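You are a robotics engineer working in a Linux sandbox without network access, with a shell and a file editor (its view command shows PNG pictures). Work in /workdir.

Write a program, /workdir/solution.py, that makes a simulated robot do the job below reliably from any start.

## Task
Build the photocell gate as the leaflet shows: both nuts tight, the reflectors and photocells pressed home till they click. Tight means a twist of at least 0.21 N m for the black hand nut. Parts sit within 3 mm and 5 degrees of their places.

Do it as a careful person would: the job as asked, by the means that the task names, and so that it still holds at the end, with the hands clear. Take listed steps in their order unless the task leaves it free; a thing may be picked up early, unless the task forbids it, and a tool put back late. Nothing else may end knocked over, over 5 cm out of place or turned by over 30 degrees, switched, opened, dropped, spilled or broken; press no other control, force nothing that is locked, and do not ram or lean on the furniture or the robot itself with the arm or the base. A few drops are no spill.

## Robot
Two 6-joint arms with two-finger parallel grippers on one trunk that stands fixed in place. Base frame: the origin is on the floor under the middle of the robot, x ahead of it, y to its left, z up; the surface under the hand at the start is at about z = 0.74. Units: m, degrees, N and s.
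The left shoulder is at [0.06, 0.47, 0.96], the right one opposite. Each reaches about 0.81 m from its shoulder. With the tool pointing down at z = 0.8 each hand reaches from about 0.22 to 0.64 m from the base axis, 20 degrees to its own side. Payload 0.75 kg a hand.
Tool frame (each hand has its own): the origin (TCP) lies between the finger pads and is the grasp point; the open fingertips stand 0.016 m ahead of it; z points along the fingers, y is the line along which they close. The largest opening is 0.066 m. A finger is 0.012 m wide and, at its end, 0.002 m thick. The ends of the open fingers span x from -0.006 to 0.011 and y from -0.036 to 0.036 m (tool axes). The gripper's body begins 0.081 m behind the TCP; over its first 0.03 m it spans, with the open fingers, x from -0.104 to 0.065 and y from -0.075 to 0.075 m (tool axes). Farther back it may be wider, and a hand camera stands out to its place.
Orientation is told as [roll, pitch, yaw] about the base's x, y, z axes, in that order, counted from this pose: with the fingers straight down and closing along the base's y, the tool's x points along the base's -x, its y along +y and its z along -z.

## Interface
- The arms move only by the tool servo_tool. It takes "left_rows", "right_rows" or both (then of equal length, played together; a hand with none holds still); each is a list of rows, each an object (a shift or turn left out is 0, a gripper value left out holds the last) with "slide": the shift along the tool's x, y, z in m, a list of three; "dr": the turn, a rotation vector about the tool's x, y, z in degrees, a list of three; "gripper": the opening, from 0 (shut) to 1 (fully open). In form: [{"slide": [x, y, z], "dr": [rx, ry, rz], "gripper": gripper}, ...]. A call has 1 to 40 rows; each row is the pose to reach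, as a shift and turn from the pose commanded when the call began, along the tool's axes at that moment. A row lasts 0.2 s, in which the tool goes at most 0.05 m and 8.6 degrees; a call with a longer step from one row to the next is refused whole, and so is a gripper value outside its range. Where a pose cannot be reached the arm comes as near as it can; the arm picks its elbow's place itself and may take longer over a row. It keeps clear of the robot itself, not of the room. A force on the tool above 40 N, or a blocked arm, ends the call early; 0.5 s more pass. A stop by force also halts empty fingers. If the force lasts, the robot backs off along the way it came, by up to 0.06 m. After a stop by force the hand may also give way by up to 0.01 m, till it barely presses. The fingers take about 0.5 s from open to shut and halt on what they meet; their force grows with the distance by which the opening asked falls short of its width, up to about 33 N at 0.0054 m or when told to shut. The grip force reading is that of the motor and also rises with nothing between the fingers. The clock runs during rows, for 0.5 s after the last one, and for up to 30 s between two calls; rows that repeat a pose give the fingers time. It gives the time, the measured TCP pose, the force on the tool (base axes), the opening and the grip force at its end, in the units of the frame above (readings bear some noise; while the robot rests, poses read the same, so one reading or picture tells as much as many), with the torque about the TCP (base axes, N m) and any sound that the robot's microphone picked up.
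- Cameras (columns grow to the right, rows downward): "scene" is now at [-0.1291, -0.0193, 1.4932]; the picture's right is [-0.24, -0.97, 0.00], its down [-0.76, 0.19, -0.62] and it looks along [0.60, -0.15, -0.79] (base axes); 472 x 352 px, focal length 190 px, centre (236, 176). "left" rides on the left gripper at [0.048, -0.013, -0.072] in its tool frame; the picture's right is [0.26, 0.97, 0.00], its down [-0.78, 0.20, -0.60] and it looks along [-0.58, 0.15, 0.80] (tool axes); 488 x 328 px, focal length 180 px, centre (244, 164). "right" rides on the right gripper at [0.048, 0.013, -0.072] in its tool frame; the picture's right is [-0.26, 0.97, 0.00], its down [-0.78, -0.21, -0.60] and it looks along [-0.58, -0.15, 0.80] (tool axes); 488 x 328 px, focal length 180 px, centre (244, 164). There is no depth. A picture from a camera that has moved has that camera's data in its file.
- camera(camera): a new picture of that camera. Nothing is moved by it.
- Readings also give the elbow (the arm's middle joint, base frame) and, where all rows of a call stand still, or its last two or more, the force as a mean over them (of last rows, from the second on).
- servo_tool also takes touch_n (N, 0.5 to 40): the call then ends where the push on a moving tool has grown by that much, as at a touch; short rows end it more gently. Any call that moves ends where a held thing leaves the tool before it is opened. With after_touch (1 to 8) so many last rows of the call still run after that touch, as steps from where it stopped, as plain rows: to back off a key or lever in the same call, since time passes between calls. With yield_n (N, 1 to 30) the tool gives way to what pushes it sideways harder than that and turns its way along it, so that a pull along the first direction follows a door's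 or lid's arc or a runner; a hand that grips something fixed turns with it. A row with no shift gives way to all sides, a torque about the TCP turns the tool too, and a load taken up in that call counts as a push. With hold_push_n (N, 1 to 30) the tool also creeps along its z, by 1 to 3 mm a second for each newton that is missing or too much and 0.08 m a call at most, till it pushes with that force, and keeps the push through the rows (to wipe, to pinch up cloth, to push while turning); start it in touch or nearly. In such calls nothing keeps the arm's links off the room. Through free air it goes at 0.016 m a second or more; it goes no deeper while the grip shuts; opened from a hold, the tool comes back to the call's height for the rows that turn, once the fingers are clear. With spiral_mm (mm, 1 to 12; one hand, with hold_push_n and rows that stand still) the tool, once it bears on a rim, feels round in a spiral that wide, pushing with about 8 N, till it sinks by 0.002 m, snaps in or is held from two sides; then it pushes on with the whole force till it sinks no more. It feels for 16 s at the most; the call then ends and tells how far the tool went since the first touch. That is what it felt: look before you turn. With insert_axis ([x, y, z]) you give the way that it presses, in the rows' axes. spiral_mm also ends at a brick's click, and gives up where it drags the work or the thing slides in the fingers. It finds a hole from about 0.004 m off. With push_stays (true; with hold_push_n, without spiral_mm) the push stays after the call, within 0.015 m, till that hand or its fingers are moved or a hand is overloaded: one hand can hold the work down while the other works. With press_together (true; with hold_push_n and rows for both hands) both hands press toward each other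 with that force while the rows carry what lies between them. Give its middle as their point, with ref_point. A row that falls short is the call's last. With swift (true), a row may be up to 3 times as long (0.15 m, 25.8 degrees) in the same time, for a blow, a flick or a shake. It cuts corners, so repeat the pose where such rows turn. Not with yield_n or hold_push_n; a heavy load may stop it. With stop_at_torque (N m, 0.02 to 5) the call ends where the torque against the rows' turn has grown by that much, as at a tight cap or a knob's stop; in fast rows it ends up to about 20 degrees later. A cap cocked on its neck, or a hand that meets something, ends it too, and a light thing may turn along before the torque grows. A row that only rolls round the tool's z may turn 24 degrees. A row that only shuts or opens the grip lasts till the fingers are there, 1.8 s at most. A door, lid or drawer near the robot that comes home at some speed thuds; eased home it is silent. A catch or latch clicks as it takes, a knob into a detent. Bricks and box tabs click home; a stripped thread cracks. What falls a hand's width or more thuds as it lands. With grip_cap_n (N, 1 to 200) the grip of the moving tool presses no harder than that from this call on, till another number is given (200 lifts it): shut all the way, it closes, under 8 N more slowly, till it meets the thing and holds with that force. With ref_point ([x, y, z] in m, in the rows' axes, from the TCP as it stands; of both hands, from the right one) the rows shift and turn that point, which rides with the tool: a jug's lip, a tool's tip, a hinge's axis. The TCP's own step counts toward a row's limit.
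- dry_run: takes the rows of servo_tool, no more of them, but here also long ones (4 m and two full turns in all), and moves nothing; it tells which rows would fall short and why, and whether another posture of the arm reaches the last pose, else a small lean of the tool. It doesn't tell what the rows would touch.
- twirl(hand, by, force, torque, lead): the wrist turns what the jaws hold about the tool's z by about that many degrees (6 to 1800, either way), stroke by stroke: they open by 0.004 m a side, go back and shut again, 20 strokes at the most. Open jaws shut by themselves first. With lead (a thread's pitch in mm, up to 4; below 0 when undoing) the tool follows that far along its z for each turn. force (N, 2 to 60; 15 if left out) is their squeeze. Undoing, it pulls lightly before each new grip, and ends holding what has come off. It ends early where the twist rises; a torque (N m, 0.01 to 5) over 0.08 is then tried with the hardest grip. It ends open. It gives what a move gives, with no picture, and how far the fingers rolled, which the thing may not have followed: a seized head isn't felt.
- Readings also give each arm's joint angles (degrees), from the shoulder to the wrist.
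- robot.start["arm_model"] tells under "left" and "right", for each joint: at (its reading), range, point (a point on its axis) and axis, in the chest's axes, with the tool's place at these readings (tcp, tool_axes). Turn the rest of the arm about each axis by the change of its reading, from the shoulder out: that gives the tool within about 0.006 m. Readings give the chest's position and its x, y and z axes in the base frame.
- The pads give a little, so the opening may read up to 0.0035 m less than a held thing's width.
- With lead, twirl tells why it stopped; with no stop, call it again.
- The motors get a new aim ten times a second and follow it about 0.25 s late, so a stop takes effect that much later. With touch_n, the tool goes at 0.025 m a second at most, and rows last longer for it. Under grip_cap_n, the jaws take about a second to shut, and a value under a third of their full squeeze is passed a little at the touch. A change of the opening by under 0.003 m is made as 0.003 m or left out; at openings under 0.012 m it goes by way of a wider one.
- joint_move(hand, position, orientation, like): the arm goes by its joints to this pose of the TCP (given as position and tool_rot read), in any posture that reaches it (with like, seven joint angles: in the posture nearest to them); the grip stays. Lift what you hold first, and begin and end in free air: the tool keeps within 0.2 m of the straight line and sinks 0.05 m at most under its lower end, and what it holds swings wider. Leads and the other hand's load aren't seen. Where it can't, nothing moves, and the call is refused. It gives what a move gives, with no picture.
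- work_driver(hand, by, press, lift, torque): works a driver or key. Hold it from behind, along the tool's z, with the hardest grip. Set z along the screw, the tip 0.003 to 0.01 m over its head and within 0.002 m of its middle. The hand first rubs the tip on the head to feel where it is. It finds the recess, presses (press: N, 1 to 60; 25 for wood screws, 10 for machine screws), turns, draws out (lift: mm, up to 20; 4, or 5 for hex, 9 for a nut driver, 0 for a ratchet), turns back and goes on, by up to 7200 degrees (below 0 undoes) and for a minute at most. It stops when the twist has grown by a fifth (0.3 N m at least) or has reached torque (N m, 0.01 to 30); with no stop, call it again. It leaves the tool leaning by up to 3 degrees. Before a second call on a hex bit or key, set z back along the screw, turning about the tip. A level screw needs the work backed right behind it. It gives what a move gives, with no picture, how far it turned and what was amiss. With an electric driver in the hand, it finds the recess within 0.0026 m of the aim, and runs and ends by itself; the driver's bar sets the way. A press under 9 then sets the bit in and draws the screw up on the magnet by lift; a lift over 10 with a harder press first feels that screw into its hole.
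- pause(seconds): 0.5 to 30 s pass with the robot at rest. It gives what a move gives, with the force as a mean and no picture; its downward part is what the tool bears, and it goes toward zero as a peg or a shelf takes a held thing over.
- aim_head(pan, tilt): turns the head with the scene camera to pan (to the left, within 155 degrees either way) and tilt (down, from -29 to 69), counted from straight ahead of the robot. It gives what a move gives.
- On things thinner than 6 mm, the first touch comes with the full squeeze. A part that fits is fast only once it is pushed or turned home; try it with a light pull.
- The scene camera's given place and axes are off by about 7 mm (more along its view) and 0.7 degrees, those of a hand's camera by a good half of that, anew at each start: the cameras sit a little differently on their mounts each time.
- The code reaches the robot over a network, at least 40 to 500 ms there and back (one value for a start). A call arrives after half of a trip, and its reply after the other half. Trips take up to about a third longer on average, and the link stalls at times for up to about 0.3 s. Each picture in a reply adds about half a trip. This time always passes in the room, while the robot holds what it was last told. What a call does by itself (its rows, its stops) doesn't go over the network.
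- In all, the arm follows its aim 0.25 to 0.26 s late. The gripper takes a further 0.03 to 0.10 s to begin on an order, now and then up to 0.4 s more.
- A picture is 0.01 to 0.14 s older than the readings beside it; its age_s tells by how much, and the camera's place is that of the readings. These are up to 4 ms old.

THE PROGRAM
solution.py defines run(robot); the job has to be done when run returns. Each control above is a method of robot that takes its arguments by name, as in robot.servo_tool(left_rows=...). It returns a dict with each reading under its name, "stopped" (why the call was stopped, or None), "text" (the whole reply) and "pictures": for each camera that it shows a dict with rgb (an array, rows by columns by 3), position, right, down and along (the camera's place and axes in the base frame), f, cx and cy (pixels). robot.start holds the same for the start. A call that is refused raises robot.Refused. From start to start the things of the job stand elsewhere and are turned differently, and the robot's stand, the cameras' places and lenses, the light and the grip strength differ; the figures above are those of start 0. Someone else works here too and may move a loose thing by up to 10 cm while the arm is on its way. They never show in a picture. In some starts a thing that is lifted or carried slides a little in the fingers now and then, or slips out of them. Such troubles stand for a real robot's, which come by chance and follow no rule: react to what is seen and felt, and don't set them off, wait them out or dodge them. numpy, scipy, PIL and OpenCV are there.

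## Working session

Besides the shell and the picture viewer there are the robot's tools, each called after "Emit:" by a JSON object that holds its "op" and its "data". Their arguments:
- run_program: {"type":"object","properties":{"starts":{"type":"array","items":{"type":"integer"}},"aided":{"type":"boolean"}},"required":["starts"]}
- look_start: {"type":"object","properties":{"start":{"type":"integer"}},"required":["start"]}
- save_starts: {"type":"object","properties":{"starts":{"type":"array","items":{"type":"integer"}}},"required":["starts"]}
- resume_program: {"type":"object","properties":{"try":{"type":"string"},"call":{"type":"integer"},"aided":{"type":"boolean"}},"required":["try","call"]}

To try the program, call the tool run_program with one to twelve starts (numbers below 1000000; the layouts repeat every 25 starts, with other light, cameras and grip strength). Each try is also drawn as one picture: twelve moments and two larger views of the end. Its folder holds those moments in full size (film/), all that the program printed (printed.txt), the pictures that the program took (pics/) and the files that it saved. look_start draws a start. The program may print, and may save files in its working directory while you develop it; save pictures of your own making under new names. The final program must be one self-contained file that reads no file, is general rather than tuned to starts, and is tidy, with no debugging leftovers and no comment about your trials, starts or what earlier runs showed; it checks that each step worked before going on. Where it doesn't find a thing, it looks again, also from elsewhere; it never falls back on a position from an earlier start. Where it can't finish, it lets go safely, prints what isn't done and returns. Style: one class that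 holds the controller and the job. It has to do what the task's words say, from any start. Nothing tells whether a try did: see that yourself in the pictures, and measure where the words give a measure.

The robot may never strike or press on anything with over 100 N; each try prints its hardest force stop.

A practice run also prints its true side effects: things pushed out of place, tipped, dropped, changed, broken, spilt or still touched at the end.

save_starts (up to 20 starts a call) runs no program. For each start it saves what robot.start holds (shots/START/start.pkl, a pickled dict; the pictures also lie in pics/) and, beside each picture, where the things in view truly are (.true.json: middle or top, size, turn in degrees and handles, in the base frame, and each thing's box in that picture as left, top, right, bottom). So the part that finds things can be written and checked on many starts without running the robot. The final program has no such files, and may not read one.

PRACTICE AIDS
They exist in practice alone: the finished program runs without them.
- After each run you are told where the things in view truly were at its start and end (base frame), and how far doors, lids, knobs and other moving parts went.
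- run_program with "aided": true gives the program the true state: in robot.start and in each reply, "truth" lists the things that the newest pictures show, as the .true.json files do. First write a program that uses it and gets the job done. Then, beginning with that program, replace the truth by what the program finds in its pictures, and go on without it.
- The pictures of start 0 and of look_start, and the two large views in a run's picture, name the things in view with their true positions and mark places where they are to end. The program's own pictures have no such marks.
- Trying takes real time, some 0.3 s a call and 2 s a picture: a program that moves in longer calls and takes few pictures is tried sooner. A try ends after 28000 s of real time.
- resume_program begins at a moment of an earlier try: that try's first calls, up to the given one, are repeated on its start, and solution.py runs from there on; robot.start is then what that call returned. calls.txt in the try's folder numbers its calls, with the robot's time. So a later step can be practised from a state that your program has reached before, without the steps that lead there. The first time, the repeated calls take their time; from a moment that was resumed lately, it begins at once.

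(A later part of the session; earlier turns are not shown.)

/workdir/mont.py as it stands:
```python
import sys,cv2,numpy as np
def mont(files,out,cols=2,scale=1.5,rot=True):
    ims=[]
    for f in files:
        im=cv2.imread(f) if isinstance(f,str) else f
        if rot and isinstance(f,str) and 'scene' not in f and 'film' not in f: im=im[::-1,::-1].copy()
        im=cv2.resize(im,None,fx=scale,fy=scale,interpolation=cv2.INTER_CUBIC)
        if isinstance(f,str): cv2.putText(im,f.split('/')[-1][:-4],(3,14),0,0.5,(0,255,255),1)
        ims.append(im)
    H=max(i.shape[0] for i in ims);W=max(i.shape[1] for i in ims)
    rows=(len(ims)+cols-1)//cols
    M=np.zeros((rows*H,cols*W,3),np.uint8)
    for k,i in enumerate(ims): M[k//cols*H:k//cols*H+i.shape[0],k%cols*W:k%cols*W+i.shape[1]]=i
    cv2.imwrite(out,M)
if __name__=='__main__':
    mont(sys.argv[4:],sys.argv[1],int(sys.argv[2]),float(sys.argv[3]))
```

View /tmp/m.jpg

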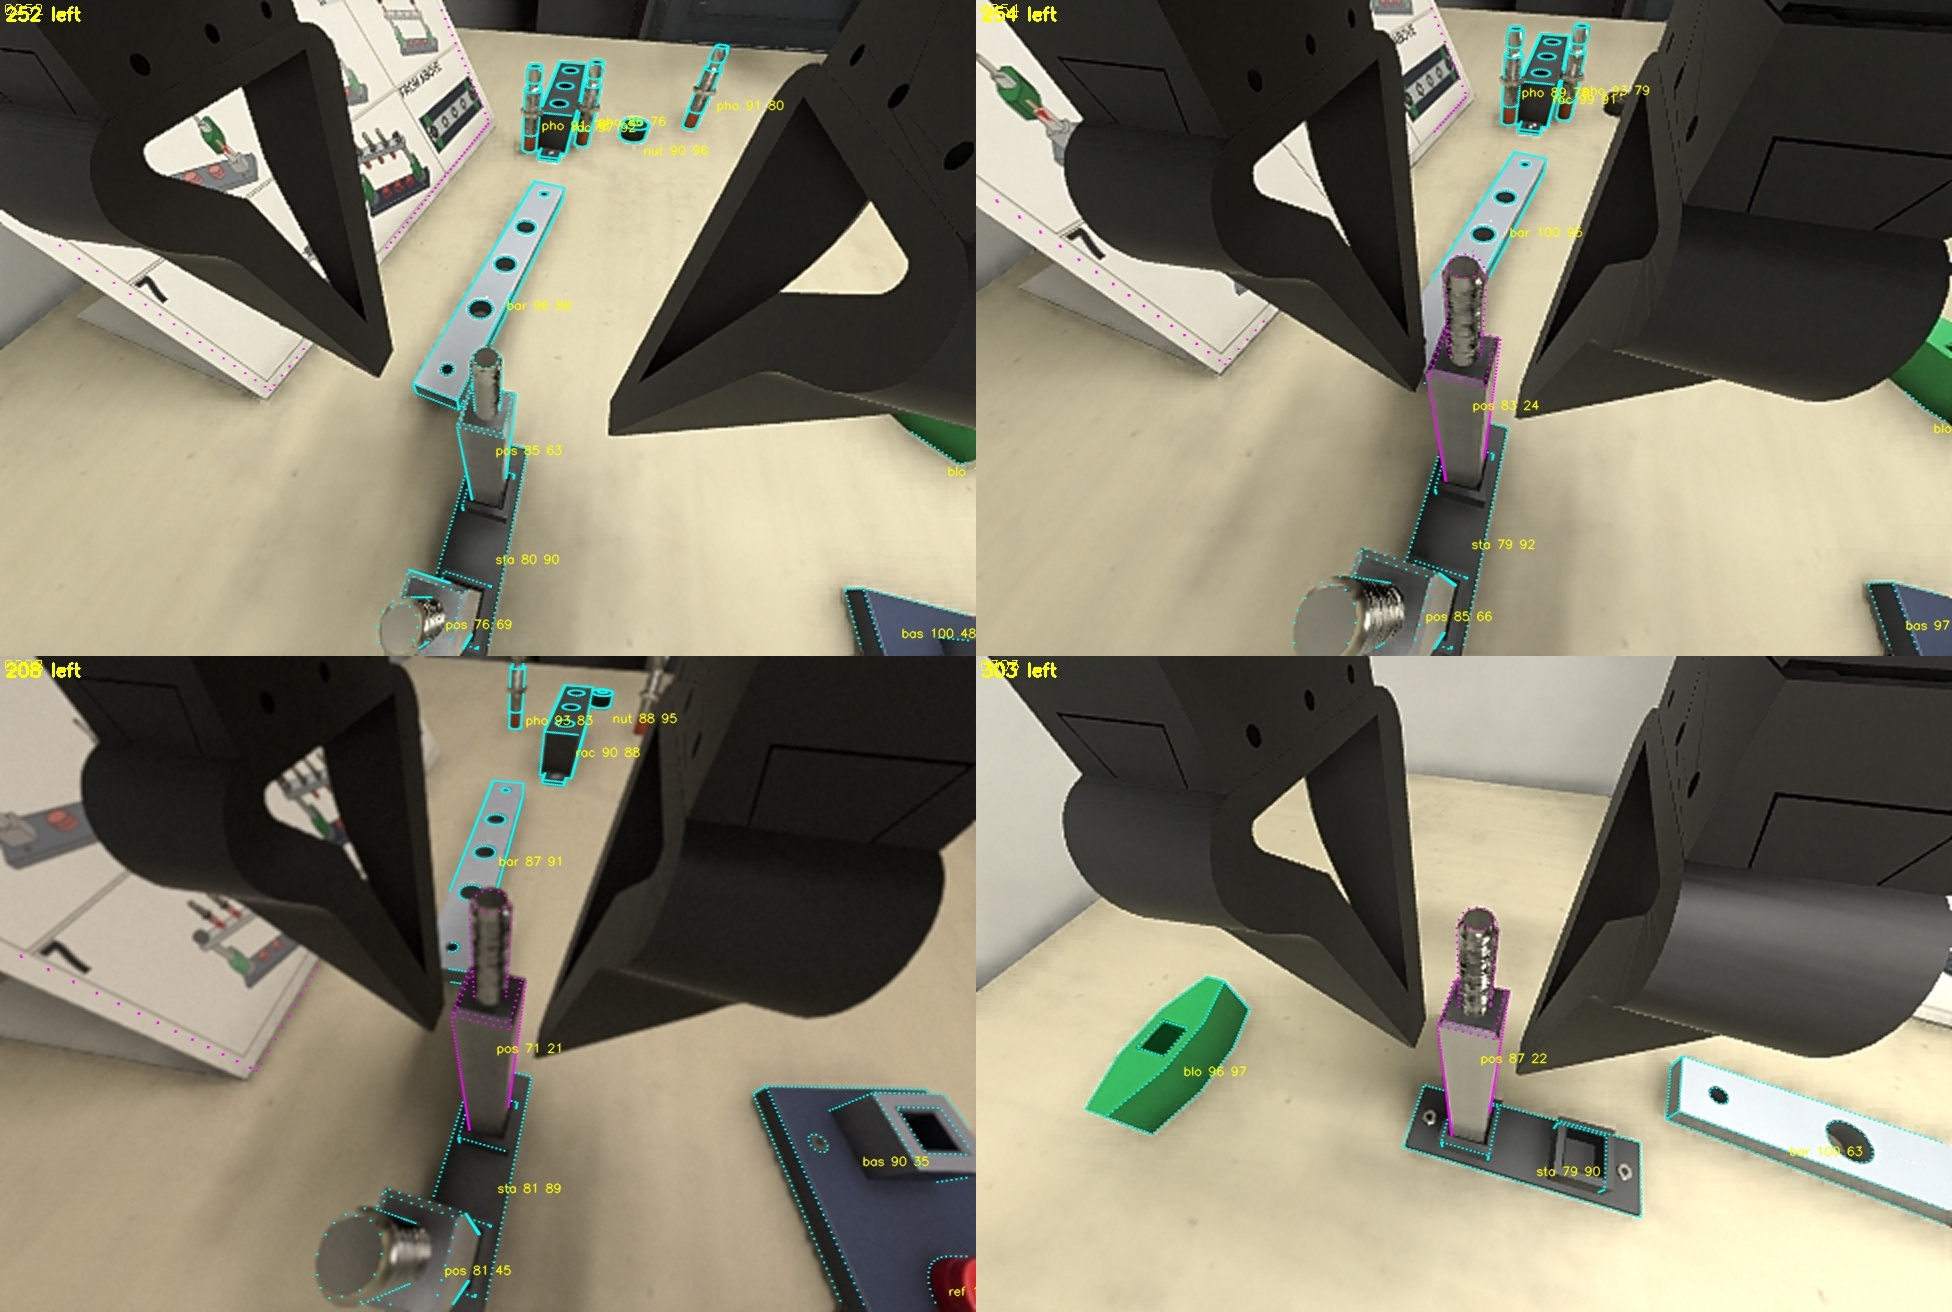

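```bash
cd /workdir; cat src/b_vision.py; cat src/b_models.py | head -30
```

```text
# ---------------------------------------------------------------- pictures

def ramp(values, low, high):
    return np.clip((values - low) / (high - low), 0, 1)


def project(view, points):
    return view.focal * points[..., :2] / np.maximum(points[..., 2:], 3 * MM) + view.centre


def inside(view, pixels, margin=3):
    return np.all((pixels > margin) & (pixels < view.size - 1 - margin), -1)


def pixel_values(layers, layer, pixels):
    columns, rows = np.moveaxis((pixels + 0.5).astype(int), -1, 0)
    return layers[layer, rows.clip(0, layers.shape[1] - 1), columns.clip(0, layers.shape[2] - 1)]


def silhouette(view, shape, pose, but_colours=()):
    mask = np.zeros(view.size[::-1], np.uint8)
    for corners, colour in zip(shape.corners, shape.colours):
        points = apply(pose, corners)
        if points[:, 2].max() > 0.01 and colour not in but_colours:
            cv2.fillConvexPoly(mask, cv2.convexHull(project(view, points).round().astype(np.int32)), 1)
    return mask


def grown(mask, pixels):
    return cv2.dilate(mask.astype(np.uint8), np.ones((2 * pixels + 1, 2 * pixels + 1))) > 0


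def describe(view, rgb, on_table):
    """Adds colour and edge layers to a view. Colours are told relative to the table, whatever the light."""
    tone = np.log(cv2.GaussianBlur(rgb, (0, 0), 0.8) + 8)
    chosen = tone[on_table] if on_table.sum() > 500 else tone.reshape(-1, 3)
    chosen = chosen[chosen.sum(1) >= np.percentile(chosen.sum(1), 30)]
    yellowness = chosen[:, 1] - chosen[:, 2]
    table = np.median(chosen[yellowness >= np.median(yellowness)], 0)
    tone -= table
    redness, blueness, light = tone[..., 0] - tone[..., 1], tone[..., 2] - tone[..., 1], tone.mean(2)
    around = cv2.morphologyEx(np.minimum(light, 0), cv2.MORPH_CLOSE, np.ones((41, 41)))
    warm, green = ramp(redness, 0.12, 0.28), ramp(-redness, 0.2, 0.3) * ramp(-blueness, -0.1, 0)
    yellow = ramp(-blueness / np.maximum(redness, 0.1), 0.08, 0.22)
    blue = ramp(blueness, 0.22, 0.3) * ramp(-light, 0.05, 0.25)
    plain = (1 - warm) * (1 - green) * (1 - blue)
    view.colours = np.array([warm * (1 - yellow), warm * yellow, warm * np.maximum(yellow, ramp(-redness, -0.7, -0.5)), green, blue,
                             plain * ramp(blueness, 0.04, 0.1) * ramp(light, -0.95, -0.65),
                             plain * ramp(-light + 0.5 * np.maximum(around, -0.8), 0.4, 0.7), 0 * light])
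    view.red = np.log(rgb[..., 0] + 8)
    view.table = (np.abs(redness) < 0.06) & (np.abs(blueness) < 0.06) & (light > -0.9)
    view.contrasts = cv2.transform(rgb / np.exp(table), np.array([[0.33, 0.33, 0.33], [1.2, -1.2, 0], [0, -1.5, 1.5]]))
    smooth = cv2.GaussianBlur(view.contrasts, (0, 0), 1.3)
    across, down = (cv2.Sobel(smooth, cv2.CV_32F, dx, 1 - dx) / (smooth[..., :1] + 0.3) / 8 for dx in (1, 0))
    view.edges = np.array([np.tanh(norm(across * float(np.cos(a)) + down * float(np.sin(a))) / 0.06)
                           for a in np.arange(8) * np.pi / 8])


def hidden(points, blockers):
    """Tells which points (camera frame) lie behind one of the blockers: (model, pose, margin)."""
    found = np.zeros(len(points), bool)
    rays, reach = unit(points), norm(points)
    for shape, pose, margin in blockers:
        middles = apply(pose, shape.middles)
        ahead = rays @ middles.T
        near = (np.sum(middles ** 2, 1) - ahead ** 2 < (shape.radii + 2 * MM) ** 2) & (ahead - shape.radii < reach[:, None])
        which, solid = np.nonzero(near)
        if len(which):
            planes = shape.planes[solid]
            slope = np.einsum("ijk,ik->ij", planes[..., :3], points[which] @ pose[:3, :3])
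            crossing = -(planes @ inverse(pose)[:, 3] - margin) / np.where(np.abs(slope) < 1e-12, 1e-12, slope)
            entry, leaving = np.where(slope < 0, crossing, 0).max(1), np.where(slope < 0, 1, crossing).min(1)
            found[which[entry < np.minimum(leaving, 1)]] = True
    return found


def outline(view, shape, pose, blockers):
    """The edges of a model that a camera sees: points, pixels, outward normals and weights."""
    to_eye = unit(inverse(pose)[:3, 3] - shape.points)
    a, b = np.sum(shape.face * to_eye, 1), np.sum(shape.other_face * to_eye, 1)
    rim = shape.crease == 2
    index = np.flatnonzero(np.where(rim, a > 0.2, (a * b < 0) | ((shape.crease == 1) & (a > 0.2) & (b > 0.2))))
    outward = shape.face[index] + shape.other_face[index]
    points = apply(pose, shape.points[index])
    pixels = project(view, points)
    tangent = (project(view, points + 1e-4 * shape.along[index] @ pose[:3, :3].T) - pixels) / 1e-4
    normals = unit(tangent[:, ::-1] * [1, -1])
    normals *= np.sign(np.sum(normals * (project(view, points + 1e-4 * outward @ pose[:3, :3].T) - pixels), 1))[:, None]
    contour = (a * b < 0)[index] & ~rim[index]
    weights = np.minimum(norm(tangent) * shape.length[index] / 3, 1) * np.where(contour | rim[index], 1, 0.4)
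    own = ~hidden(points + 0.3 * MM * outward @ pose[:3, :3].T, [(shape, pose, 0)])
    seen = own & (points[:, 2] > 0.02) & inside(view, pixels)
    seen[seen] = ~hidden(points[seen], blockers)
    return Record(index=index[seen], points=points[seen], pixels=pixels[seen], normals=normals[seen], weights=weights[seen],
                  colours=np.where(contour, shape.colour[index], CHROME)[seen],
                  share=weights[seen].sum() / (weights[own].sum() + 1e-9))


def edge_motion(view, edges):
    """Pixels by which each edge sample moves along its normal for a twist in the camera's frame."""
    points, normals = edges.points, edges.normals
    slide = view.focal * np.c_[normals, -np.sum(normals * points[:, :2], 1) / points[:, 2]] / points[:, 2:]
    return np.c_[slide, np.cross(points, slide)]


def doubt(view, edges, covariance):
    """Pixels by which the edges may be off."""
    motion = edge_motion(view, edges)
    return np.sqrt(np.average(np.sum(motion @ covariance * motion, 1), weights=edges.weights))


def search(view, edges, covariance, random):
    """The twist, drawn from a covariance, that lays the edges best on the picture, and its score."""
    take = random.choice(len(edges.weights), 110, p=edges.weights / edges.weights.sum())
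    points, normals, colours = edges.points[take], edges.normals[take], edges.colours[take]
    direction = np.round(np.arctan2(normals[:, 1], normals[:, 0]) * 8 / np.pi).astype(int) % 8
    values, vectors = np.linalg.eigh(covariance)
    root, spread = vectors * np.sqrt(np.maximum(values, 0)), doubt(view, edges, covariance)
    best, scale, count = np.zeros(6), 1.2, int(np.clip(15 * spread ** 2, 200, 2500))
    while True:
        draws = best + np.vstack([np.zeros(6), scale * random.normal(size=(count, 6)) @ root.T])
        turned = np.cross(draws[:, None, 3:], points) + draws[:, None, :3]
        pixels = project(view, points + turned)
        gap = normals * np.clip(0.25 * scale * spread, 1.8, 4)
        scores = (pixel_values(view.edges, direction, pixels) + pixel_values(view.colours, colours, pixels - gap)
                  - pixel_values(view.colours, colours, pixels + gap))
        clear = pixel_values(view.clear[None], 0, pixels) | (points[:, 2] < FINGERTIP_RANGE)
        scores = np.where(clear & inside(view, pixels, 0), scores, 0.3).mean(1)
        best, scale, count = draws[scores.argmax()], scale * 0.35, 200
        if scale * spread < 0.7:
            return best, scores.max()


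def edge_offsets(view, pixels, normals, reach):
    """Distance along each normal to the likeliest edge, and that edge's strength."""
    steps = np.arange(-reach - 2, reach + 2.01, 0.5)
    places = (pixels[:, None] + normals[:, None] * steps[:, None]).astype(np.float32)
    profile = cv2.remap(view.contrasts, places, None, cv2.INTER_LINEAR, borderMode=cv2.BORDER_REPLICATE)
    change, steps = norm(profile[:, 4:] - profile[:, :-4]), steps[3:-3]
    middle = change[:, 1:-1]
    peaks = (middle >= change[:, :-2]) & (middle > change[:, 2:])
    scores = peaks * middle / (middle + 0.15) * np.exp(-0.5 * (steps / reach) ** 2)
    best = scores.argmax(1)
    before, at, after = (change[np.arange(len(best)), best + k] for k in range(3))
    offsets = steps[best] + 0.25 * (before - after) / np.minimum(before - 2 * at + after, -1e-6)
    return np.clip(offsets, -reach, reach), at * (scores.max(1) > 0)


def measure(view, edges, reach):
    """What the picture says about a model's twist (information matrix and vector), and how well the model fits."""
    offsets, strength = edge_offsets(view, edges.pixels, edges.normals, reach)
    weights = edges.weights * strength ** 2 / (strength ** 2 + 0.1 ** 2) / (1 + (3 * offsets / reach) ** 2)
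    weights *= 5 / (1 + weights.sum() / 80)
    motion = np.c_[edge_motion(view, edges), np.ones(len(offsets))]
    matrix, vector = motion.T @ (motion * weights[:, None]), motion.T @ (weights * offsets)
    blur = matrix[:6, 6] / (matrix[6, 6] + 1 / 0.25 ** 2)
    coloured = edges.weights * (edges.colours != CHROME)
    fill = pixel_values(view.colours, edges.colours, edges.pixels - 2 * edges.normals)
    unknown = 0.5 + 0.12 * (edges.weights.sum() - coloured.sum())
    return Record(matrix=matrix[:6, :6] - np.outer(blur, matrix[6, :6]), vector=vector[:6] - blur * vector[6],
                  match=np.average(ramp(strength, 0.03, 0.09) * ramp(-np.abs(offsets), -1.4, -0.7), weights=edges.weights),
                  fill=(coloured @ fill + unknown / 2) / (coloured.sum() + unknown), size=edges.weights.sum(), share=edges.share)


def find_eye(hand, picture, opening):
    """The hand camera's pose on the gripper, from the outline of the open fingers."""
    view = Record(focal=picture["f"], centre=np.array([picture["cx"], picture["cy"]]) - 0.5)
    view.contrasts = picture["rgb"].astype(np.float32) / 250
    tip, far_tip, knee, heel = FINGER_CORNERS + Y * opening / 2
    lines = [(tip, far_tip, knee, np.linspace(0.2, 0.8, 6)), (tip, knee, heel, np.linspace(0.04, 0.85, 24)),
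             (far_tip, heel, knee, np.linspace(0.04, 0.85, 24))]
    marks = np.array([np.array([a + (b - a) * t, b - a, a - c]) * [1, side, 1]
                      for side in (1, -1) for a, b, c, parts in lines for t in parts])

    def edges_from(eye):
        points, along, outward = apply(inverse(eye), marks[:, 0]), marks[:, 1] @ eye[:3, :3], marks[:, 2] @ eye[:3, :3]
        pixels = project(view, points)
        normals = unit((project(view, points + MM * along) - pixels)[:, ::-1] * [1, -1])
        normals *= np.sign(np.sum(normals * (project(view, points + MM * outward) - pixels), 1))[:, None]
        return Record(points=points, pixels=pixels, normals=normals)

    edges, shifts = edges_from(CAMERA[hand]), grid(*[np.arange(-12, 12.1, 1.2) * MM] * 3)
    tone = cv2.GaussianBlur(np.log(view.contrasts.mean(2) + 0.04), (0, 0), 2.5)
    places = project(view, edges.points - shifts[:, None]).astype(np.float32)
    rise = sum(cv2.remap(cv2.Sobel(tone, cv2.CV_32F, 1 - k, k) / 8, places, None, cv2.INTER_LINEAR) * edges.normals[:, k]
               for k in (0, 1))
    error = np.r_[shifts[np.tanh(rise / 0.1).mean(1).argmax()], 0, 0, 0]
    prior = np.diag(np.repeat([4 * MM, 0.005], 3) ** -2.0)
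    for reach in (5, 4, 3, 2, 2, 2):
        edges = edges_from(CAMERA[hand] @ twist(error))
        offsets, strength = edge_offsets(view, edges.pixels, edges.normals, reach)
        motion, weights = -edge_motion(view, edges), 4 * ramp(strength, 0.03, 0.28) / (1 + (3 * offsets / reach) ** 2)
        error += np.linalg.solve(prior + motion.T @ (motion * weights[:, None]), motion.T @ (weights * offsets) - prior @ error)
    return CAMERA[hand] @ twist(error)


# ---------------------------------------------------------------- part models

# Colours that a solid may have; one that is VAGUE only hides and blocks, as its edges are not known well.
RED, ORANGE, ORANGE_OR_PINK, GREEN, BLUE, GREY, BLACK, CHROME, VAGUE = range(9)
FAR = 0.04


def box(length, width, x=0, y=0):
    return np.array([[1, 1], [-1, 1], [-1, -1], [1, -1]]) * [length / 2, width / 2] + [x, y]


def disc(diameter, x=0, y=0, corners=24):
    around = np.arange(corners) * 2 * np.pi / corners
    return np.c_[np.cos(around), np.sin(around)] * diameter / 2 + [x, y]


def stack(outline, *levels):
    """Corners of a solid from an outline and pairs of height and scale."""
    return np.vstack([np.c_[outline * scale, np.full(len(outline), height)] for height, scale in levels])


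def prism(outline, bottom, top):
    return stack(outline, (bottom, 1), (top, 1))


def model(solids, rims=(), step=2 * MM, rounded=False):
    """Edge samples and bounding planes of convex solids [(corners, colour)] with round or square marks on top."""
    samples, planes, corners = [], [], []

    def edge(start, end, face, other_face, crease, colour):
```

```bash
cd /workdir; for s in 36 37 42 47 26 40 41 43 44 45 46 48; do echo == $s; grep -B3 -A1 "SETBACK\|stopped" runs/026_start$s/log.txt | grep -v "settle\|^--\|searched\|checkpoint" | cut -c1-210 | if [ $s = 36 -o $s = 41 ]; then head -8; else head -60; fi; done
```

```text
== 36
[87 157s] pick left reflector (373,53,740 y-1 t0) lean 0
[96 171s]   holds 29.1 in hand off [-0.1  0.2 -2.6  0.6  0.3 -0. ] 1.00 0.99
SETBACK the base is not where it was
[105 189s]   put at (400,120,740 y-1 t0) now (399,120,740 y-1 t0) 0.95 0.99
[136 238s]   accept? reflector est [-51.8   0.2  20.7] z-axis [0.  0.6] yaw -0.2 fit 1.00 0.99 1.00 TRUE [-52.   -0.1  21. ] tilt 0 yaw 42
[136 238s] DONE reflector -52
[136 238s] tow base (301,374,741 y102 t0) 2.5 ('left', '(323,372,741 y92 t0)', [])
SETBACK the base is not where it was
== 37
[478 1006s]   round nut est [-108.7   -0.5  154.6] z-axis [-0.   0.3] yaw 0.7 fit 0.90 0.96 1.00 TRUE [-108.3   -1.4  154. ] tilt 0 yaw -27
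[486 1039s]   round nut est [-108.7   -0.5  153.4] z-axis [-0.   0.4] yaw 1.0 fit 0.90 0.95 1.00 TRUE [-108.3   -1.4  153. ] tilt 0 yaw 23
[493 1072s]   round nut est [-108.9   -0.4  152.2] z-axis [0.  0.4] yaw 1.2 fit 0.86 0.97 1.00 TRUE [-108.3   -1.4  152. ] tilt 0 yaw -12
  [495] servo_tool: stopped in row 24 (left hand): the torque grew by the amount asked; the commanded pose is now the measured one
[506 1099s]   round nut est [-108.5   -0.2  150.8] z-axis [0.  0.4] yaw 1.3 fit 0.86 0.96 1.00 TRUE [-108.3   -1.4  151. ] tilt 0 yaw -11
[591 1349s]   round nut est [108.1  -0.3 153.7] z-axis [ 0.1 -0.1] yaw 0.8 fit 0.83 0.96 1.00 TRUE [108.1   0.4 154. ] tilt 0 yaw 23
[598 1381s]   round nut est [107.6  -0.4 152.3] z-axis [ 0.1 -0.1] yaw 0.9 fit 0.84 0.97 1.00 TRUE [107.1   0.6 153. ] tilt 0 yaw -22
[605 1413s]   round nut est [107.8  -0.6 151.8] z-axis [ 0.1 -0.1] yaw 1.1 fit 0.84 0.97 1.00 TRUE [108.1   0.4 152. ] tilt 0 yaw 23
  [607] servo_tool: stopped in row 14 (left hand): the torque grew by the amount asked; the commanded pose is now the measured one
[618 1436s]   round nut est [107.8  -0.6 150.3] z-axis [ 0.1 -0.1] yaw 1.1 fit 0.82 0.97 1.00 TRUE [107.9  -0.6 151. ] tilt 0 yaw 11
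== 42
[30 68s] tow base (432,-90,741 y-168 t0) 18.0 ('left', '(337,259,741 y110 t0)', ['block'])
[30 68s] pick left block (484,78,740 y149 t0) lean 5
SETBACK the block is not where it was
[33 80s] search ['block']
[459 772s]     bear 12 w 2 moved [ 0.1  0.8 -0.4] foot [-107.8   -3.3   36.2] [1.6, -1.1, 12.2]
[461 777s]     bear 12 w 4 moved [-1.2  0.5 -0.8] foot [-107.    -2.1   35.5] [2.7, -2.4, 11.6]
[462 778s]   feel_in False sunk 2.2
SETBACK the post does not go on
[465 784s]   SLID post [ 0.6 -0.1 -1.5  0.1  0.8  0.4] 1 0.78 0.28
[470 792s]   put at (500,220,740 y62 t0) now (500,221,740 y61 t0) 0.81 0.28
[471 793s] pick left post (500,221,740 y61 t0) lean 0
SETBACK the post is not where it was
[475 798s] search ['post']
[478 802s] pick left post (633,289,745 y89 t0) lean 11
[486 814s]   SLID post [-2.5  0.6  1.9  1.5  0.9  0. ] 1 0.88 0.50
[486 814s]   holds 14.1 in hand off [-3.3  0.6  2.1  1.5  0.8  0. ] 0.88 0.50
SETBACK the base is not where it was
[491 826s]   SLID post [-0.  0. -0.  0.  0.  0.] 2 0.83 0.10
[502 851s] pick left post (337,22,740 y33 t0) lean 0
SETBACK the post is not where it was
[507 866s] search ['photocell']
[587 1100s] pick left post (335,20,740 y32 t0) lean 0
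SETBACK the post is not where it was
[592 1115s] search ['post']
[595 1120s] pick left post (497,219,740 y61 t0) lean 0
SETBACK the post is not where it was
[599 1127s] search ['post']
[602 1131s] pick left post (334,20,740 y33 t0) lean 0
SETBACK the post is not where it was
[606 1139s] search ['post']
[609 1144s] pick left post (497,219,740 y61 t0) lean 0
SETBACK the post is not where it was
[613 1150s] search ['post']
[616 1158s] pick left post (334,20,740 y33 t0) lean 0
SETBACK the post is not where it was
[620 1165s] search ['post']
[623 1170s] pick left post (496,219,740 y61 t0) lean 0
SETBACK the post is not where it was
[627 1177s] search ['post']
[630 1182s] pick left post (334,20,740 y32 t0) lean 0
SETBACK the post is not where it was
[634 1190s] search ['post']
[637 1195s] pick left post (496,219,740 y61 t0) lean 0
SETBACK the post is not where it was
[642 1209s] LEFT [('post', -108), ('post', 108), ('block', -108), ('block', 108), ('bar', 0), ('nut', -108), ('nut', 108), ('photocell', -52), ('photocell', 0), ('photocell', 52)]
== 47
[36 73s]   holds 26.8 in hand off [-0.5  0.2  0.8  0.  -0.   0.7] 0.79 0.89
[43 87s]   put at (480,440,740 y176 t0) now (481,440,741 y176 t0) 0.95 0.98
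[43 87s] tow base (486,62,741 y80 t0) 25.2 ('left', '(348,323,741 y116 t0)', [])
SETBACK the base is not where it was
[45 94s] search ['base']
[502 965s]   round nut est [-108.3   -0.1  154.2] z-axis [0.1 0.2] yaw 1.4 fit 0.86 0.96 1.00 TRUE [-108.3   -1.4  154. ] tilt 0 yaw 36
[510 998s]   round nut est [-108.1   -0.2  152.8] z-axis [0.1 0.3] yaw 1.7 fit 0.78 0.97 1.00 TRUE [-108.1   -0.4  153. ] tilt 0 yaw -9
[517 1031s]   round nut est [-108.2   -0.3  152. ] z-axis [0.1 0.3] yaw 2.0 fit 0.83 0.95 1.00 TRUE [-108.3   -1.4  152. ] tilt 0 yaw 37
  [519] servo_tool: stopped in row 22 (left hand): the torque grew by the amount asked; the commanded pose is now the measured one
[530 1056s]   round nut est [-108.6   -0.4  151.2] z-axis [0.  0.3] yaw 2.2 fit 0.81 0.96 1.00 TRUE [-108.3   -1.4  151. ] tilt 0 yaw -40
[614 1302s]   round nut est [108.    0.1 152.9] z-axis [0.2 0.1] yaw -1.9 fit 0.83 0.96 1.00 TRUE [108.1   0.4 154. ] tilt 0 yaw 23
[622 1336s]   round nut est [108.2   0.  152.1] z-axis [0.2 0.1] yaw -2.1 fit 0.86 0.96 1.00 TRUE [109.    0.2 153. ] tilt 0 yaw -22
[629 1368s]   round nut est [108.    0.1 151. ] z-axis [0.2 0.2] yaw -2.4 fit 0.81 0.96 1.00 TRUE [108.1   0.4 152. ] tilt 0 yaw 22
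  [631] servo_tool: stopped in row 14 (left hand): the torque grew by the amount asked; the commanded pose is now the measured one
[642 1393s]   round nut est [107.8  -0.  150.7] z-axis [0.2 0.2] yaw -2.7 fit 0.84 0.96 1.00 TRUE [108.1   0.4 151. ] tilt 0 yaw 11
== 26
[452 917s]   round nut est [-107.5    0.2  153.6] z-axis [-0.  -0.1] yaw 1.6 fit 0.85 0.96 1.00 TRUE [-107.4   -0.4  154. ] tilt 0 yaw -8
[460 952s]   round nut est [-107.6    0.4  152.6] z-axis [-0.1 -0.1] yaw 1.8 fit 0.86 0.96 1.00 TRUE [-108.4   -0.4  153. ] tilt 0 yaw 37
[468 984s]   round nut est [-107.7    0.4  151.7] z-axis [-0.  -0.2] yaw 2.0 fit 0.79 0.96 1.00 TRUE [-108.4   -0.4  152. ] tilt 0 yaw -8
  [470] servo_tool: stopped in row 18 (left hand): the torque grew by the amount asked; the commanded pose is now the measured one
[481 1010s]   round nut est [-107.4    0.1  149.8] z-axis [-0.  -0.2] yaw 2.2 fit 0.87 0.96 0.96 TRUE [-108.4   -0.4  151. ] tilt 0 yaw 38
[486 1017s]   TIGHT 0.43 [(0.1, 65.8), (0.08, 65.8), (0.13, 65.8), (0.1, 65.8), (0.09, 65.8), (0.51, 28.2), (0.49, 28.2), (0.59, 28.2)] grip 0.0
[487 1019s] DONE nut -108
[487 1019s] pick left nut (393,410,756 y-4 t98) lean 26
SETBACK the nut is not where it was
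[491 1040s] pick left nut (393,410,756 y-4 t98) lean 26
  [496] servo_tool: stops so far: 1, the hardest at 44 N | stopped in row 6 (left hand): the force on the tool passed its limit at 44 N (the readings are from after the stop); the commanded pose is now the meas
  [497] servo_tool: stops so far: 2, the hardest at 50 N | stopped in row 4 (left hand): the force on the tool passed its limit at 50 N (the readings are from after the stop); the commanded pose is now the meas
SETBACK the fingers did not close well on the nut
[501 1061s] pick left nut (393,411,754 y-5 t99) lean 52
SETBACK the nut is not where it was
[584 1326s]   round nut est [108.   -0.1 153.7] z-axis [-0.1 -0.4] yaw 0.1 fit 0.77 0.97 1.00 TRUE [107.5  -0.6 154. ] tilt 0 yaw 2
[591 1356s]   round nut est [108.    0.  153.2] z-axis [-0.  -0.5] yaw 0.4 fit 0.84 0.96 1.00 TRUE [107.5  -0.6 153. ] tilt 0 yaw -41
[598 1391s]   round nut est [108.2  -0.  151.7] z-axis [-0.  -0.6] yaw 0.8 fit 0.79 0.96 1.00 TRUE [107.5  -0.6 152. ] tilt 0 yaw 5
  [600] servo_tool: stops so far: 2, the hardest at 50 N | stopped in row 20 (left hand): the torque grew by the amount asked; the commanded pose is now the measured one
[611 1419s]   round nut est [108.8   0.1 151.2] z-axis [ 0.  -0.6] yaw 1.0 fit 0.90 0.94 1.00 TRUE [107.5  -0.6 151. ] tilt 0 yaw 38
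== 40
[242 498s]   accept? post est [108.   -0.9  82.1] z-axis [ 0.  -0.7] yaw -1.7 fit 0.86 0.87 0.85 TRUE [107.1   0.3  85. ] tilt 0 yaw 0
[242 498s] DONE post 108
[242 498s] pick left nut (485,295,756 y107 t87) lean 27
SETBACK the nut is not where it was
[246 515s] pick left nut (484,294,755 y107 t86) lean 26
SETBACK the nut is not where it was
[303 648s]   feel_in True sunk 10.4
[304 653s]   press_home True sunk 83.0
[308 661s]   accept? block est [107.3  -0.4  56.6] z-axis [-0.5  1.5] yaw 0.1 fit 0.93 0.79 0.77 TRUE [107.   -0.7  53. ] tilt 0 yaw 0
SETBACK the block does not sit well
[309 663s] pick left block (323,375,783 y-178 t2) lean 12
  [315] servo_tool: stops so far: 1, the hardest at 40 N | stopped in row 4 (left hand): the force on the tool passed its limit at 40 N (the readings are from after the stop); the commanded pose is now the meas
[318 680s]   SLID block [-2.2 -0.2  0.3 -3.6  1.1  0.5] 1 0.82 0.98
[455 1039s]   round nut est [-108.8   -0.2  153.4] z-axis [-0.   0.2] yaw -1.2 fit 0.82 0.96 1.00 TRUE [-108.     0.8  154. ] tilt 0 yaw 40
[462 1070s]   round nut est [-108.8   -0.3  152.3] z-axis [-0.   0.3] yaw -1.5 fit 0.88 0.96 1.00 TRUE [-108.     0.8  153. ] tilt 0 yaw -5
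[469 1103s]   round nut est [-108.8   -0.3  150.8] z-axis [-0.   0.3] yaw -1.7 fit 0.81 0.97 1.00 TRUE [-109.     0.8  152. ] tilt 0 yaw 39
  [471] servo_tool: stops so far: 1, the hardest at 40 N | stopped in row 14 (left hand): the torque grew by the amount asked; the commanded pose is now the measured one
[482 1129s]   round nut est [-108.9   -0.3  150.8] z-axis [-0.   0.3] yaw -2.0 fit 0.86 0.97 1.00 TRUE [-108.     0.8  151. ] tilt 0 yaw 24
[569 1395s]   round nut est [107.   -0.7 153.8] z-axis [-0.  0.] yaw -0.9 fit 0.88 0.95 1.00 TRUE [107.   -0.7 154. ] tilt 0 yaw -23
[577 1432s]   round nut est [106.6  -0.6 152.7] z-axis [-0.   0.1] yaw -0.9 fit 0.88 0.95 1.00 TRUE [107.1   0.3 153. ] tilt 0 yaw 22
[584 1464s]   round nut est [106.7  -0.7 151.5] z-axis [-0.   0.1] yaw -1.0 fit 0.92 0.97 1.00 TRUE [107.   -0.7 152. ] tilt 0 yaw -23
  [586] servo_tool: stops so far: 1, the hardest at 40 N | stopped in row 22 (left hand): the torque grew by the amount asked; the commanded pose is now the measured one
[597 1494s]   round nut est [106.7  -0.7 150.4] z-axis [-0.   0.2] yaw -0.7 fit 0.87 0.96 1.00 TRUE [107.   -0.7 151. ] tilt 0 yaw -11
== 41
[112 192s] DONE reflector -52
[113 194s] pick right reflector (378,-267,740 y-1 t0) lean 0
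SETBACK the reflector is not where it was
[203 365s] DONE reflector 52
[204 367s] pick left post (551,246,745 y89 t0) lean 0
SETBACK the post is not where it was
[208 375s] search ['post']
[211 382s] pick left post (551,299,745 y90 t0) lean 0
== 43
[475 1038s]   round nut est [-108.1    0.4  153.9] z-axis [-0.2 -0. ] yaw -0.2 fit 0.87 0.97 1.00 TRUE [-107.9   -0.6  154. ] tilt 0 yaw -7
[482 1071s]   round nut est [-108.2    0.4  152.7] z-axis [-0.2 -0. ] yaw -0.5 fit 0.83 0.97 1.00 TRUE [-107.9   -0.6  153. ] tilt 0 yaw 38
[489 1105s]   round nut est [-107.9    0.5  152. ] z-axis [-0.2 -0.1] yaw -0.6 fit 0.89 0.97 1.00 TRUE [-107.9   -0.6  152. ] tilt 0 yaw -6
  [491] servo_tool: stopped in row 16 (left hand): the torque grew by the amount asked; the commanded pose is now the measured one
[503 1135s]   round nut est [-107.6    0.3  150.2] z-axis [-0.1 -0.1] yaw -0.4 fit 0.91 0.95 0.75 TRUE [-107.9   -0.6  151. ] tilt 0 yaw -40
[508 1142s]   TIGHT 0.35 [(0.14, 65.6), (0.06, 65.6), (0.14, 65.6), (0.11, 65.6), (0.09, 65.6), (0.38, 29.2), (0.47, 29.2), (0.51, 29.2)] grip 0.0
[509 1144s] DONE nut -108
[509 1144s] pick left nut (364,398,754 y167 t86) lean 48
SETBACK the nut is not where it was
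[512 1159s] pick left nut (364,399,754 y167 t86) lean 48
SETBACK the nut is not where it was
[588 1408s]   round nut est [107.5   0.1 153.5] z-axis [-0.  -0.1] yaw 1.6 fit 0.84 0.97 1.00 TRUE [106.9   0.4 155. ] tilt 0 yaw -39
[595 1436s]   round nut est [107.2  -0.1 152.3] z-axis [-0.1  0. ] yaw 1.9 fit 0.76 0.97 1.00 TRUE [106.9   0.4 153. ] tilt 1 yaw 6
[602 1471s]   round nut est [107.1   0.2 151.2] z-axis [-0.1 -0. ] yaw 2.1 fit 0.85 0.97 1.00 TRUE [106.9   0.4 152. ] tilt 1 yaw -39
  [604] servo_tool: stopped in row 36 (left hand): the torque grew by the amount asked; the commanded pose is now the measured one
[615 1510s]   round nut est [107.5   0.3 150.8] z-axis [-0.1 -0. ] yaw 1.9 fit 0.85 0.97 1.00 TRUE [107.1  -0.6 151. ] tilt 0 yaw 42
== 44
[394 711s] pick right nut (467,-235,740 y-2 t0) lean 0
[403 732s]   holds 27.3 in hand off [-1.2 -0.  -0.1  0.3  1.   0. ] 0.90 0.94
SETBACK the place for the nut is taken
[412 750s]   put at (280,-40,740 y33 t0) now (279,-39,740 y33 t0) 0.84 0.97
[469 936s]   round nut est [-108.9    0.5  154.1] z-axis [ 0.1 -0.2] yaw 1.5 fit 0.82 0.97 1.00 TRUE [-108.3    1.3  154. ] tilt 0 yaw 18
[476 969s]   round nut est [-108.9    0.7  153.2] z-axis [ 0.1 -0.3] yaw 1.8 fit 0.84 0.96 1.00 TRUE [-108.3    1.3  153. ] tilt 0 yaw -27
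[483 999s]   round nut est [-109.3    0.5  152.1] z-axis [ 0.1 -0.3] yaw 2.0 fit 0.84 0.96 1.00 TRUE [-109.2    0.8  152. ] tilt 0 yaw 18
  [485] servo_tool: stopped in row 18 (left hand): the torque grew by the amount asked; the commanded pose is now the measured one
[496 1025s]   round nut est [-108.8    0.1  149.1] z-axis [ 0.1 -0.3] yaw 1.8 fit 0.74 0.95 0.76 TRUE [-108.3    1.3  151. ] tilt 0 yaw -18
[589 1269s]   round nut est [107.1  -0.2 154. ] z-axis [-0.2 -0.2] yaw -0.3 fit 0.88 0.95 1.00 TRUE [107.4   0.5 154. ] tilt 0 yaw 29
[596 1300s]   round nut est [107.   -0.1 153. ] z-axis [-0.2 -0.2] yaw -0.4 fit 0.79 0.95 1.00 TRUE [107.4   0.5 153. ] tilt 0 yaw -16
[603 1332s]   round nut est [107.1   0.  152. ] z-axis [-0.2 -0.2] yaw -0.4 fit 0.85 0.97 1.00 TRUE [107.8  -0.4 152. ] tilt 0 yaw 29
  [605] servo_tool: stopped in row 26 (left hand): the torque grew by the amount asked; the commanded pose is now the measured one
[616 1362s]   round nut est [107.1  -0.1 150.5] z-axis [-0.1 -0.2] yaw -0.6 fit 0.84 0.97 1.00 TRUE [107.4   0.5 151. ] tilt 0 yaw 11
[661 1442s]   holds 16.8 in hand off [-2.   0.2 -1.5  0.9 -0.3 -0.1] 0.79 0.68
[663 1448s]   SLID photocell [ -1.8  -0.2  20.1  -2.8 -17.6  -0.7] 1 0.63 0.50
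[666 1452s]   SLID photocell [-1.2  0.2  1.8 -0.1 -0.2  0. ] 2 0.41 0.50
SETBACK it is not clear how the photocell sits in the fingers
[668 1460s]   SLID photocell [ -3.6  -0.1   0.1  -0.4 -10.2  -0. ] 1 0.76 0.50
== 45
[440 923s]   round nut est [-108.8   -0.3  153.7] z-axis [-0.1  0.2] yaw 1.8 fit 0.83 0.97 1.00 TRUE [-108.3   -0.4  154. ] tilt 0 yaw 36
[447 956s]   round nut est [-108.8   -0.4  152.7] z-axis [-0.   0.2] yaw 2.2 fit 0.84 0.96 1.00 TRUE [-108.4   -1.4  153. ] tilt 0 yaw -8
[455 988s]   round nut est [-108.8   -0.4  151.5] z-axis [-0.   0.3] yaw 2.4 fit 0.85 0.94 1.00 TRUE [-108.4   -1.4  152. ] tilt 0 yaw 36
  [457] servo_tool: stopped in row 20 (left hand): the torque grew by the amount asked; the commanded pose is now the measured one
[468 1018s]   round nut est [-109.    -0.4  151.2] z-axis [-0.   0.3] yaw 2.6 fit 0.86 0.96 1.00 TRUE [-108.3   -0.4  151. ] tilt 0 yaw -24
[560 1291s]   round nut est [106.9  -0.6 153.3] z-axis [0.1 0.1] yaw 1.2 fit 0.88 0.93 1.00 TRUE [106.3   0.6 154. ] tilt 0 yaw -26
[567 1324s]   round nut est [107.5  -0.9 153.4] z-axis [0.1 0. ] yaw 1.6 fit 0.80 0.95 1.00 TRUE [108.3   0.4 153. ] tilt 0 yaw 19
[575 1358s]   round nut est [106.7  -0.8 151.2] z-axis [0.1 0.1] yaw 1.8 fit 0.88 0.97 1.00 TRUE [106.3   0.6 152. ] tilt 0 yaw -26
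  [577] servo_tool: stopped in row 21 (left hand): the torque grew by the amount asked; the commanded pose is now the measured one
[588 1387s]   round nut est [106.4  -1.2 149.9] z-axis [0.1 0.1] yaw 1.9 fit 0.84 0.97 1.00 TRUE [107.2  -0.5 151. ] tilt 1 yaw 5
== 46
[27 66s] survey [] bas(431,90,741 y169 t0)t3 pos(570,241,745 y89 t0)t3 pos(571,294,745 y89 t0)t3 bar(345,-243,740 y79 t0)t2 blo(404,375,740 y121 t0)t3 blo(411,278,740 y9 t0)t3 ref(443,-370,740 y0 t0)t2 ref(463,
[27 66s] tow base (431,90,741 y169 t0) 10.9 ('left', '(368,236,741 y129 t0)', ['block'])
[27 66s] pick left block (411,278,740 y9 t0) lean 0
  [34] servo_tool: stopped in row 7 (left hand): the held thing left the tool; the commanded pose is now the measured one
SETBACK the block slipped out of the fingers
[35 82s] search ['block']
[38 87s] tow base (431,90,741 y169 t0) 10.9 ('left', '(368,236,741 y129 t0)', ['block'])
[38 87s] pick left block (411,290,740 y12 t0) lean 0
SETBACK the block is not where it was
[40 91s] tow base (431,90,741 y169 t0) 10.9 ('left', '(368,236,741 y129 t0)', [])
[200 391s]   press_home False sunk 5.1
[204 398s]   lined up [ 1.3 -1.1] reflector est [-1.8 -0.7 31.4] z-axis [-0.2  0.1] yaw 30.1 fit 1.00 0.99 0.69 TRUE [-3.3 -2.4 34. ] tilt 3 yaw 31
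SETBACK the reflector has slid too far in the fingers
[211 411s]   put at (340,20,744 y47 t0) now (342,22,740 y47 t0) 0.93 0.99
[280 530s]   press_home False sunk 5.3
[288 543s]   lined up [ 1.3 -1.1] reflector est [-3.4 -0.4 33.1] z-axis [ 0.5 -0.3] yaw 30.5 fit 1.00 0.99 0.67 TRUE [-1.9 -2.3 33. ] tilt 2 yaw 32
SETBACK the reflector has slid too far in the fingers
[295 556s]   put at (340,20,744 y47 t0) now (340,21,740 y46 t0) 0.89 0.99
[424 799s] pick left block (482,331,740 y14 t0) lean 0
[433 816s]   SLID block [ 1.5  0.2  0.1 -0.2 -0.1 -0.1] 1 0.87 0.80
[433 816s]   holds 26.9 in hand off [ 1.7  0.2 -0.3 -0.2 -0.  -0.1] 0.87 0.80
  [434] servo_tool: stopped in row 7 (left hand): the held thing left the tool; the commanded pose is now the measured one
SETBACK the block slipped out of the fingers
[435 821s] search ['block']
[634 1288s]   round nut est [-108.1   -0.3  156.8] z-axis [ 0.  -0.1] yaw -0.4 fit 0.86 0.93 1.00 TRUE [-107.9    0.5  156. ] tilt 0 yaw 11
[641 1322s]   round nut est [-108.3   -0.4  155.8] z-axis [ 0.  -0.2] yaw -0.6 fit 0.81 0.97 1.00 TRUE [-107.9    0.5  155. ] tilt 0 yaw -34
[648 1353s]   round nut est [-108.3   -0.5  155.1] z-axis [ 0.  -0.2] yaw -0.6 fit 0.82 0.96 1.00 TRUE [-108.6   -0.3  154. ] tilt 0 yaw 13
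  [650] servo_tool: stopped in row 3 (left hand): the torque grew by the amount asked; the commanded pose is now the measured one
[670 1412s]   round nut est [-108.4   -0.5  154.2] z-axis [ 0.1 -0.2] yaw -1.0 fit 0.82 0.97 1.00 TRUE [-107.9    0.5  153. ] tilt 0 yaw -34
[679 1447s]   round nut est [-108.4   -0.2  152.6] z-axis [ 0.1 -0.2] yaw -1.1 fit 0.83 0.97 1.00 TRUE [-109.3    0.4  152. ] tilt 0 yaw 11
  [681] servo_tool: stopped in row 18 (left hand): the torque grew by the amount asked; the commanded pose is now the measured one
[692 1475s]   round nut est [-108.2   -0.   151.8] z-axis [ 0.1 -0.2] yaw -1.3 fit 0.91 0.97 1.00 TRUE [-108.6   -0.3  151. ] tilt 0 yaw -33
[781 1751s]   round nut est [107.9  -1.1 153.2] z-axis [0.  0.3] yaw 0.7 fit 0.84 0.95 1.00 TRUE [107.9  -0.5 154. ] tilt 0 yaw -27
[788 1784s]   round nut est [108.   -1.2 151.9] z-axis [-0.   0.4] yaw 0.8 fit 0.80 0.96 1.00 TRUE [107.9  -0.5 153. ] tilt 0 yaw 18
[795 1818s]   round nut est [108.   -1.1 150.8] z-axis [-0.   0.4] yaw 0.9 fit 0.85 0.97 1.00 TRUE [107.9  -0.5 152. ] tilt 0 yaw -28
  [797] servo_tool: stopped in row 18 (left hand): the torque grew by the amount asked; the commanded pose is now the measured one
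[808 1847s]   round nut est [108.4  -1.  150.6] z-axis [-0.   0.4] yaw 0.8 fit 0.89 0.97 1.00 TRUE [107.9  -0.5 151. ] tilt 0 yaw 15
== 48
[412 826s]   round nut est [-107.7    0.7  155.2] z-axis [-0.1 -0.1] yaw -0.7 fit 0.83 0.94 1.00 TRUE [-108.3    1.3  154. ] tilt 0 yaw 14
[419 858s]   round nut est [-107.6    0.8  154.1] z-axis [-0.2 -0.1] yaw -0.4 fit 0.86 0.96 1.00 TRUE [-108.3    1.3  153. ] tilt 0 yaw -30
[426 889s]   round nut est [-107.6    0.7  153.1] z-axis [-0.1 -0.1] yaw -0.3 fit 0.84 0.96 1.00 TRUE [-107.8    0.4  152. ] tilt 0 yaw 15
  [428] servo_tool: stopped in row 22 (left hand): the torque grew by the amount asked; the commanded pose is now the measured one
[435 916s]   round nut est [-107.7    0.6  152.7] z-axis [-0.1 -0.2] yaw -0.5 fit 0.86 0.96 1.00 TRUE [-107.8    0.4  151. ] tilt 0 yaw 38
  [437] servo_tool: stopped in row 4 (left hand): the torque grew by the amount asked; the commanded pose is now the measured one
[449 936s]   round nut est [-107.2   -0.2  150. ] z-axis [-0.1 -0.2] yaw -0.4 fit 0.86 0.97 0.95 TRUE [-108.3    1.3  151. ] tilt 0 yaw 35
[538 1176s]   round nut est [108.7  -0.1 153.6] z-axis [ 0.  -0.1] yaw -0.6 fit 0.91 0.96 1.00 TRUE [107.8  -0.4 154. ] tilt 0 yaw 27
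[545 1210s]   round nut est [108.9  -0.3 152.6] z-axis [ 0.1 -0.1] yaw -0.8 fit 0.85 0.97 1.00 TRUE [107.8  -0.4 153. ] tilt 0 yaw -18
[552 1242s]   round nut est [108.8  -0.2 151.7] z-axis [ 0.  -0.1] yaw -0.9 fit 0.89 0.97 1.00 TRUE [107.8  -0.4 152. ] tilt 0 yaw 27
  [554] servo_tool: stopped in row 26 (left hand): the torque grew by the amount asked; the commanded pose is now the measured one
[565 1273s]   round nut est [108.7  -0.5 150.9] z-axis [ 0.1 -0.1] yaw -0.9 fit 0.87 0.97 1.00 TRUE [107.8  -0.4 151. ] tilt 0 yaw 14
```

```bash
cd /workdir; python3 -c "
from mont import *
import glob
def f(s,n):
    c=sorted(glob.glob(f'runs/026_start{s}/seen/*.jpg'));return [x for x in c if int(x[-8:-4])<=n][-1]
mont([f(36,99),f(36,138),f(47,45),f(42,489),f(42,33),f(41,116)],'/tmp/m.jpg',2,1,0)
mont([f(26,490),f(26,495),f(40,242),f(40,245),f(43,508),f(43,511)],'/tmp/m2.jpg',2,1,0)
"
```

```text
(no output)
```

View /tmp/m.jpg

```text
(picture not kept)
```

View /tmp/m2.jpg

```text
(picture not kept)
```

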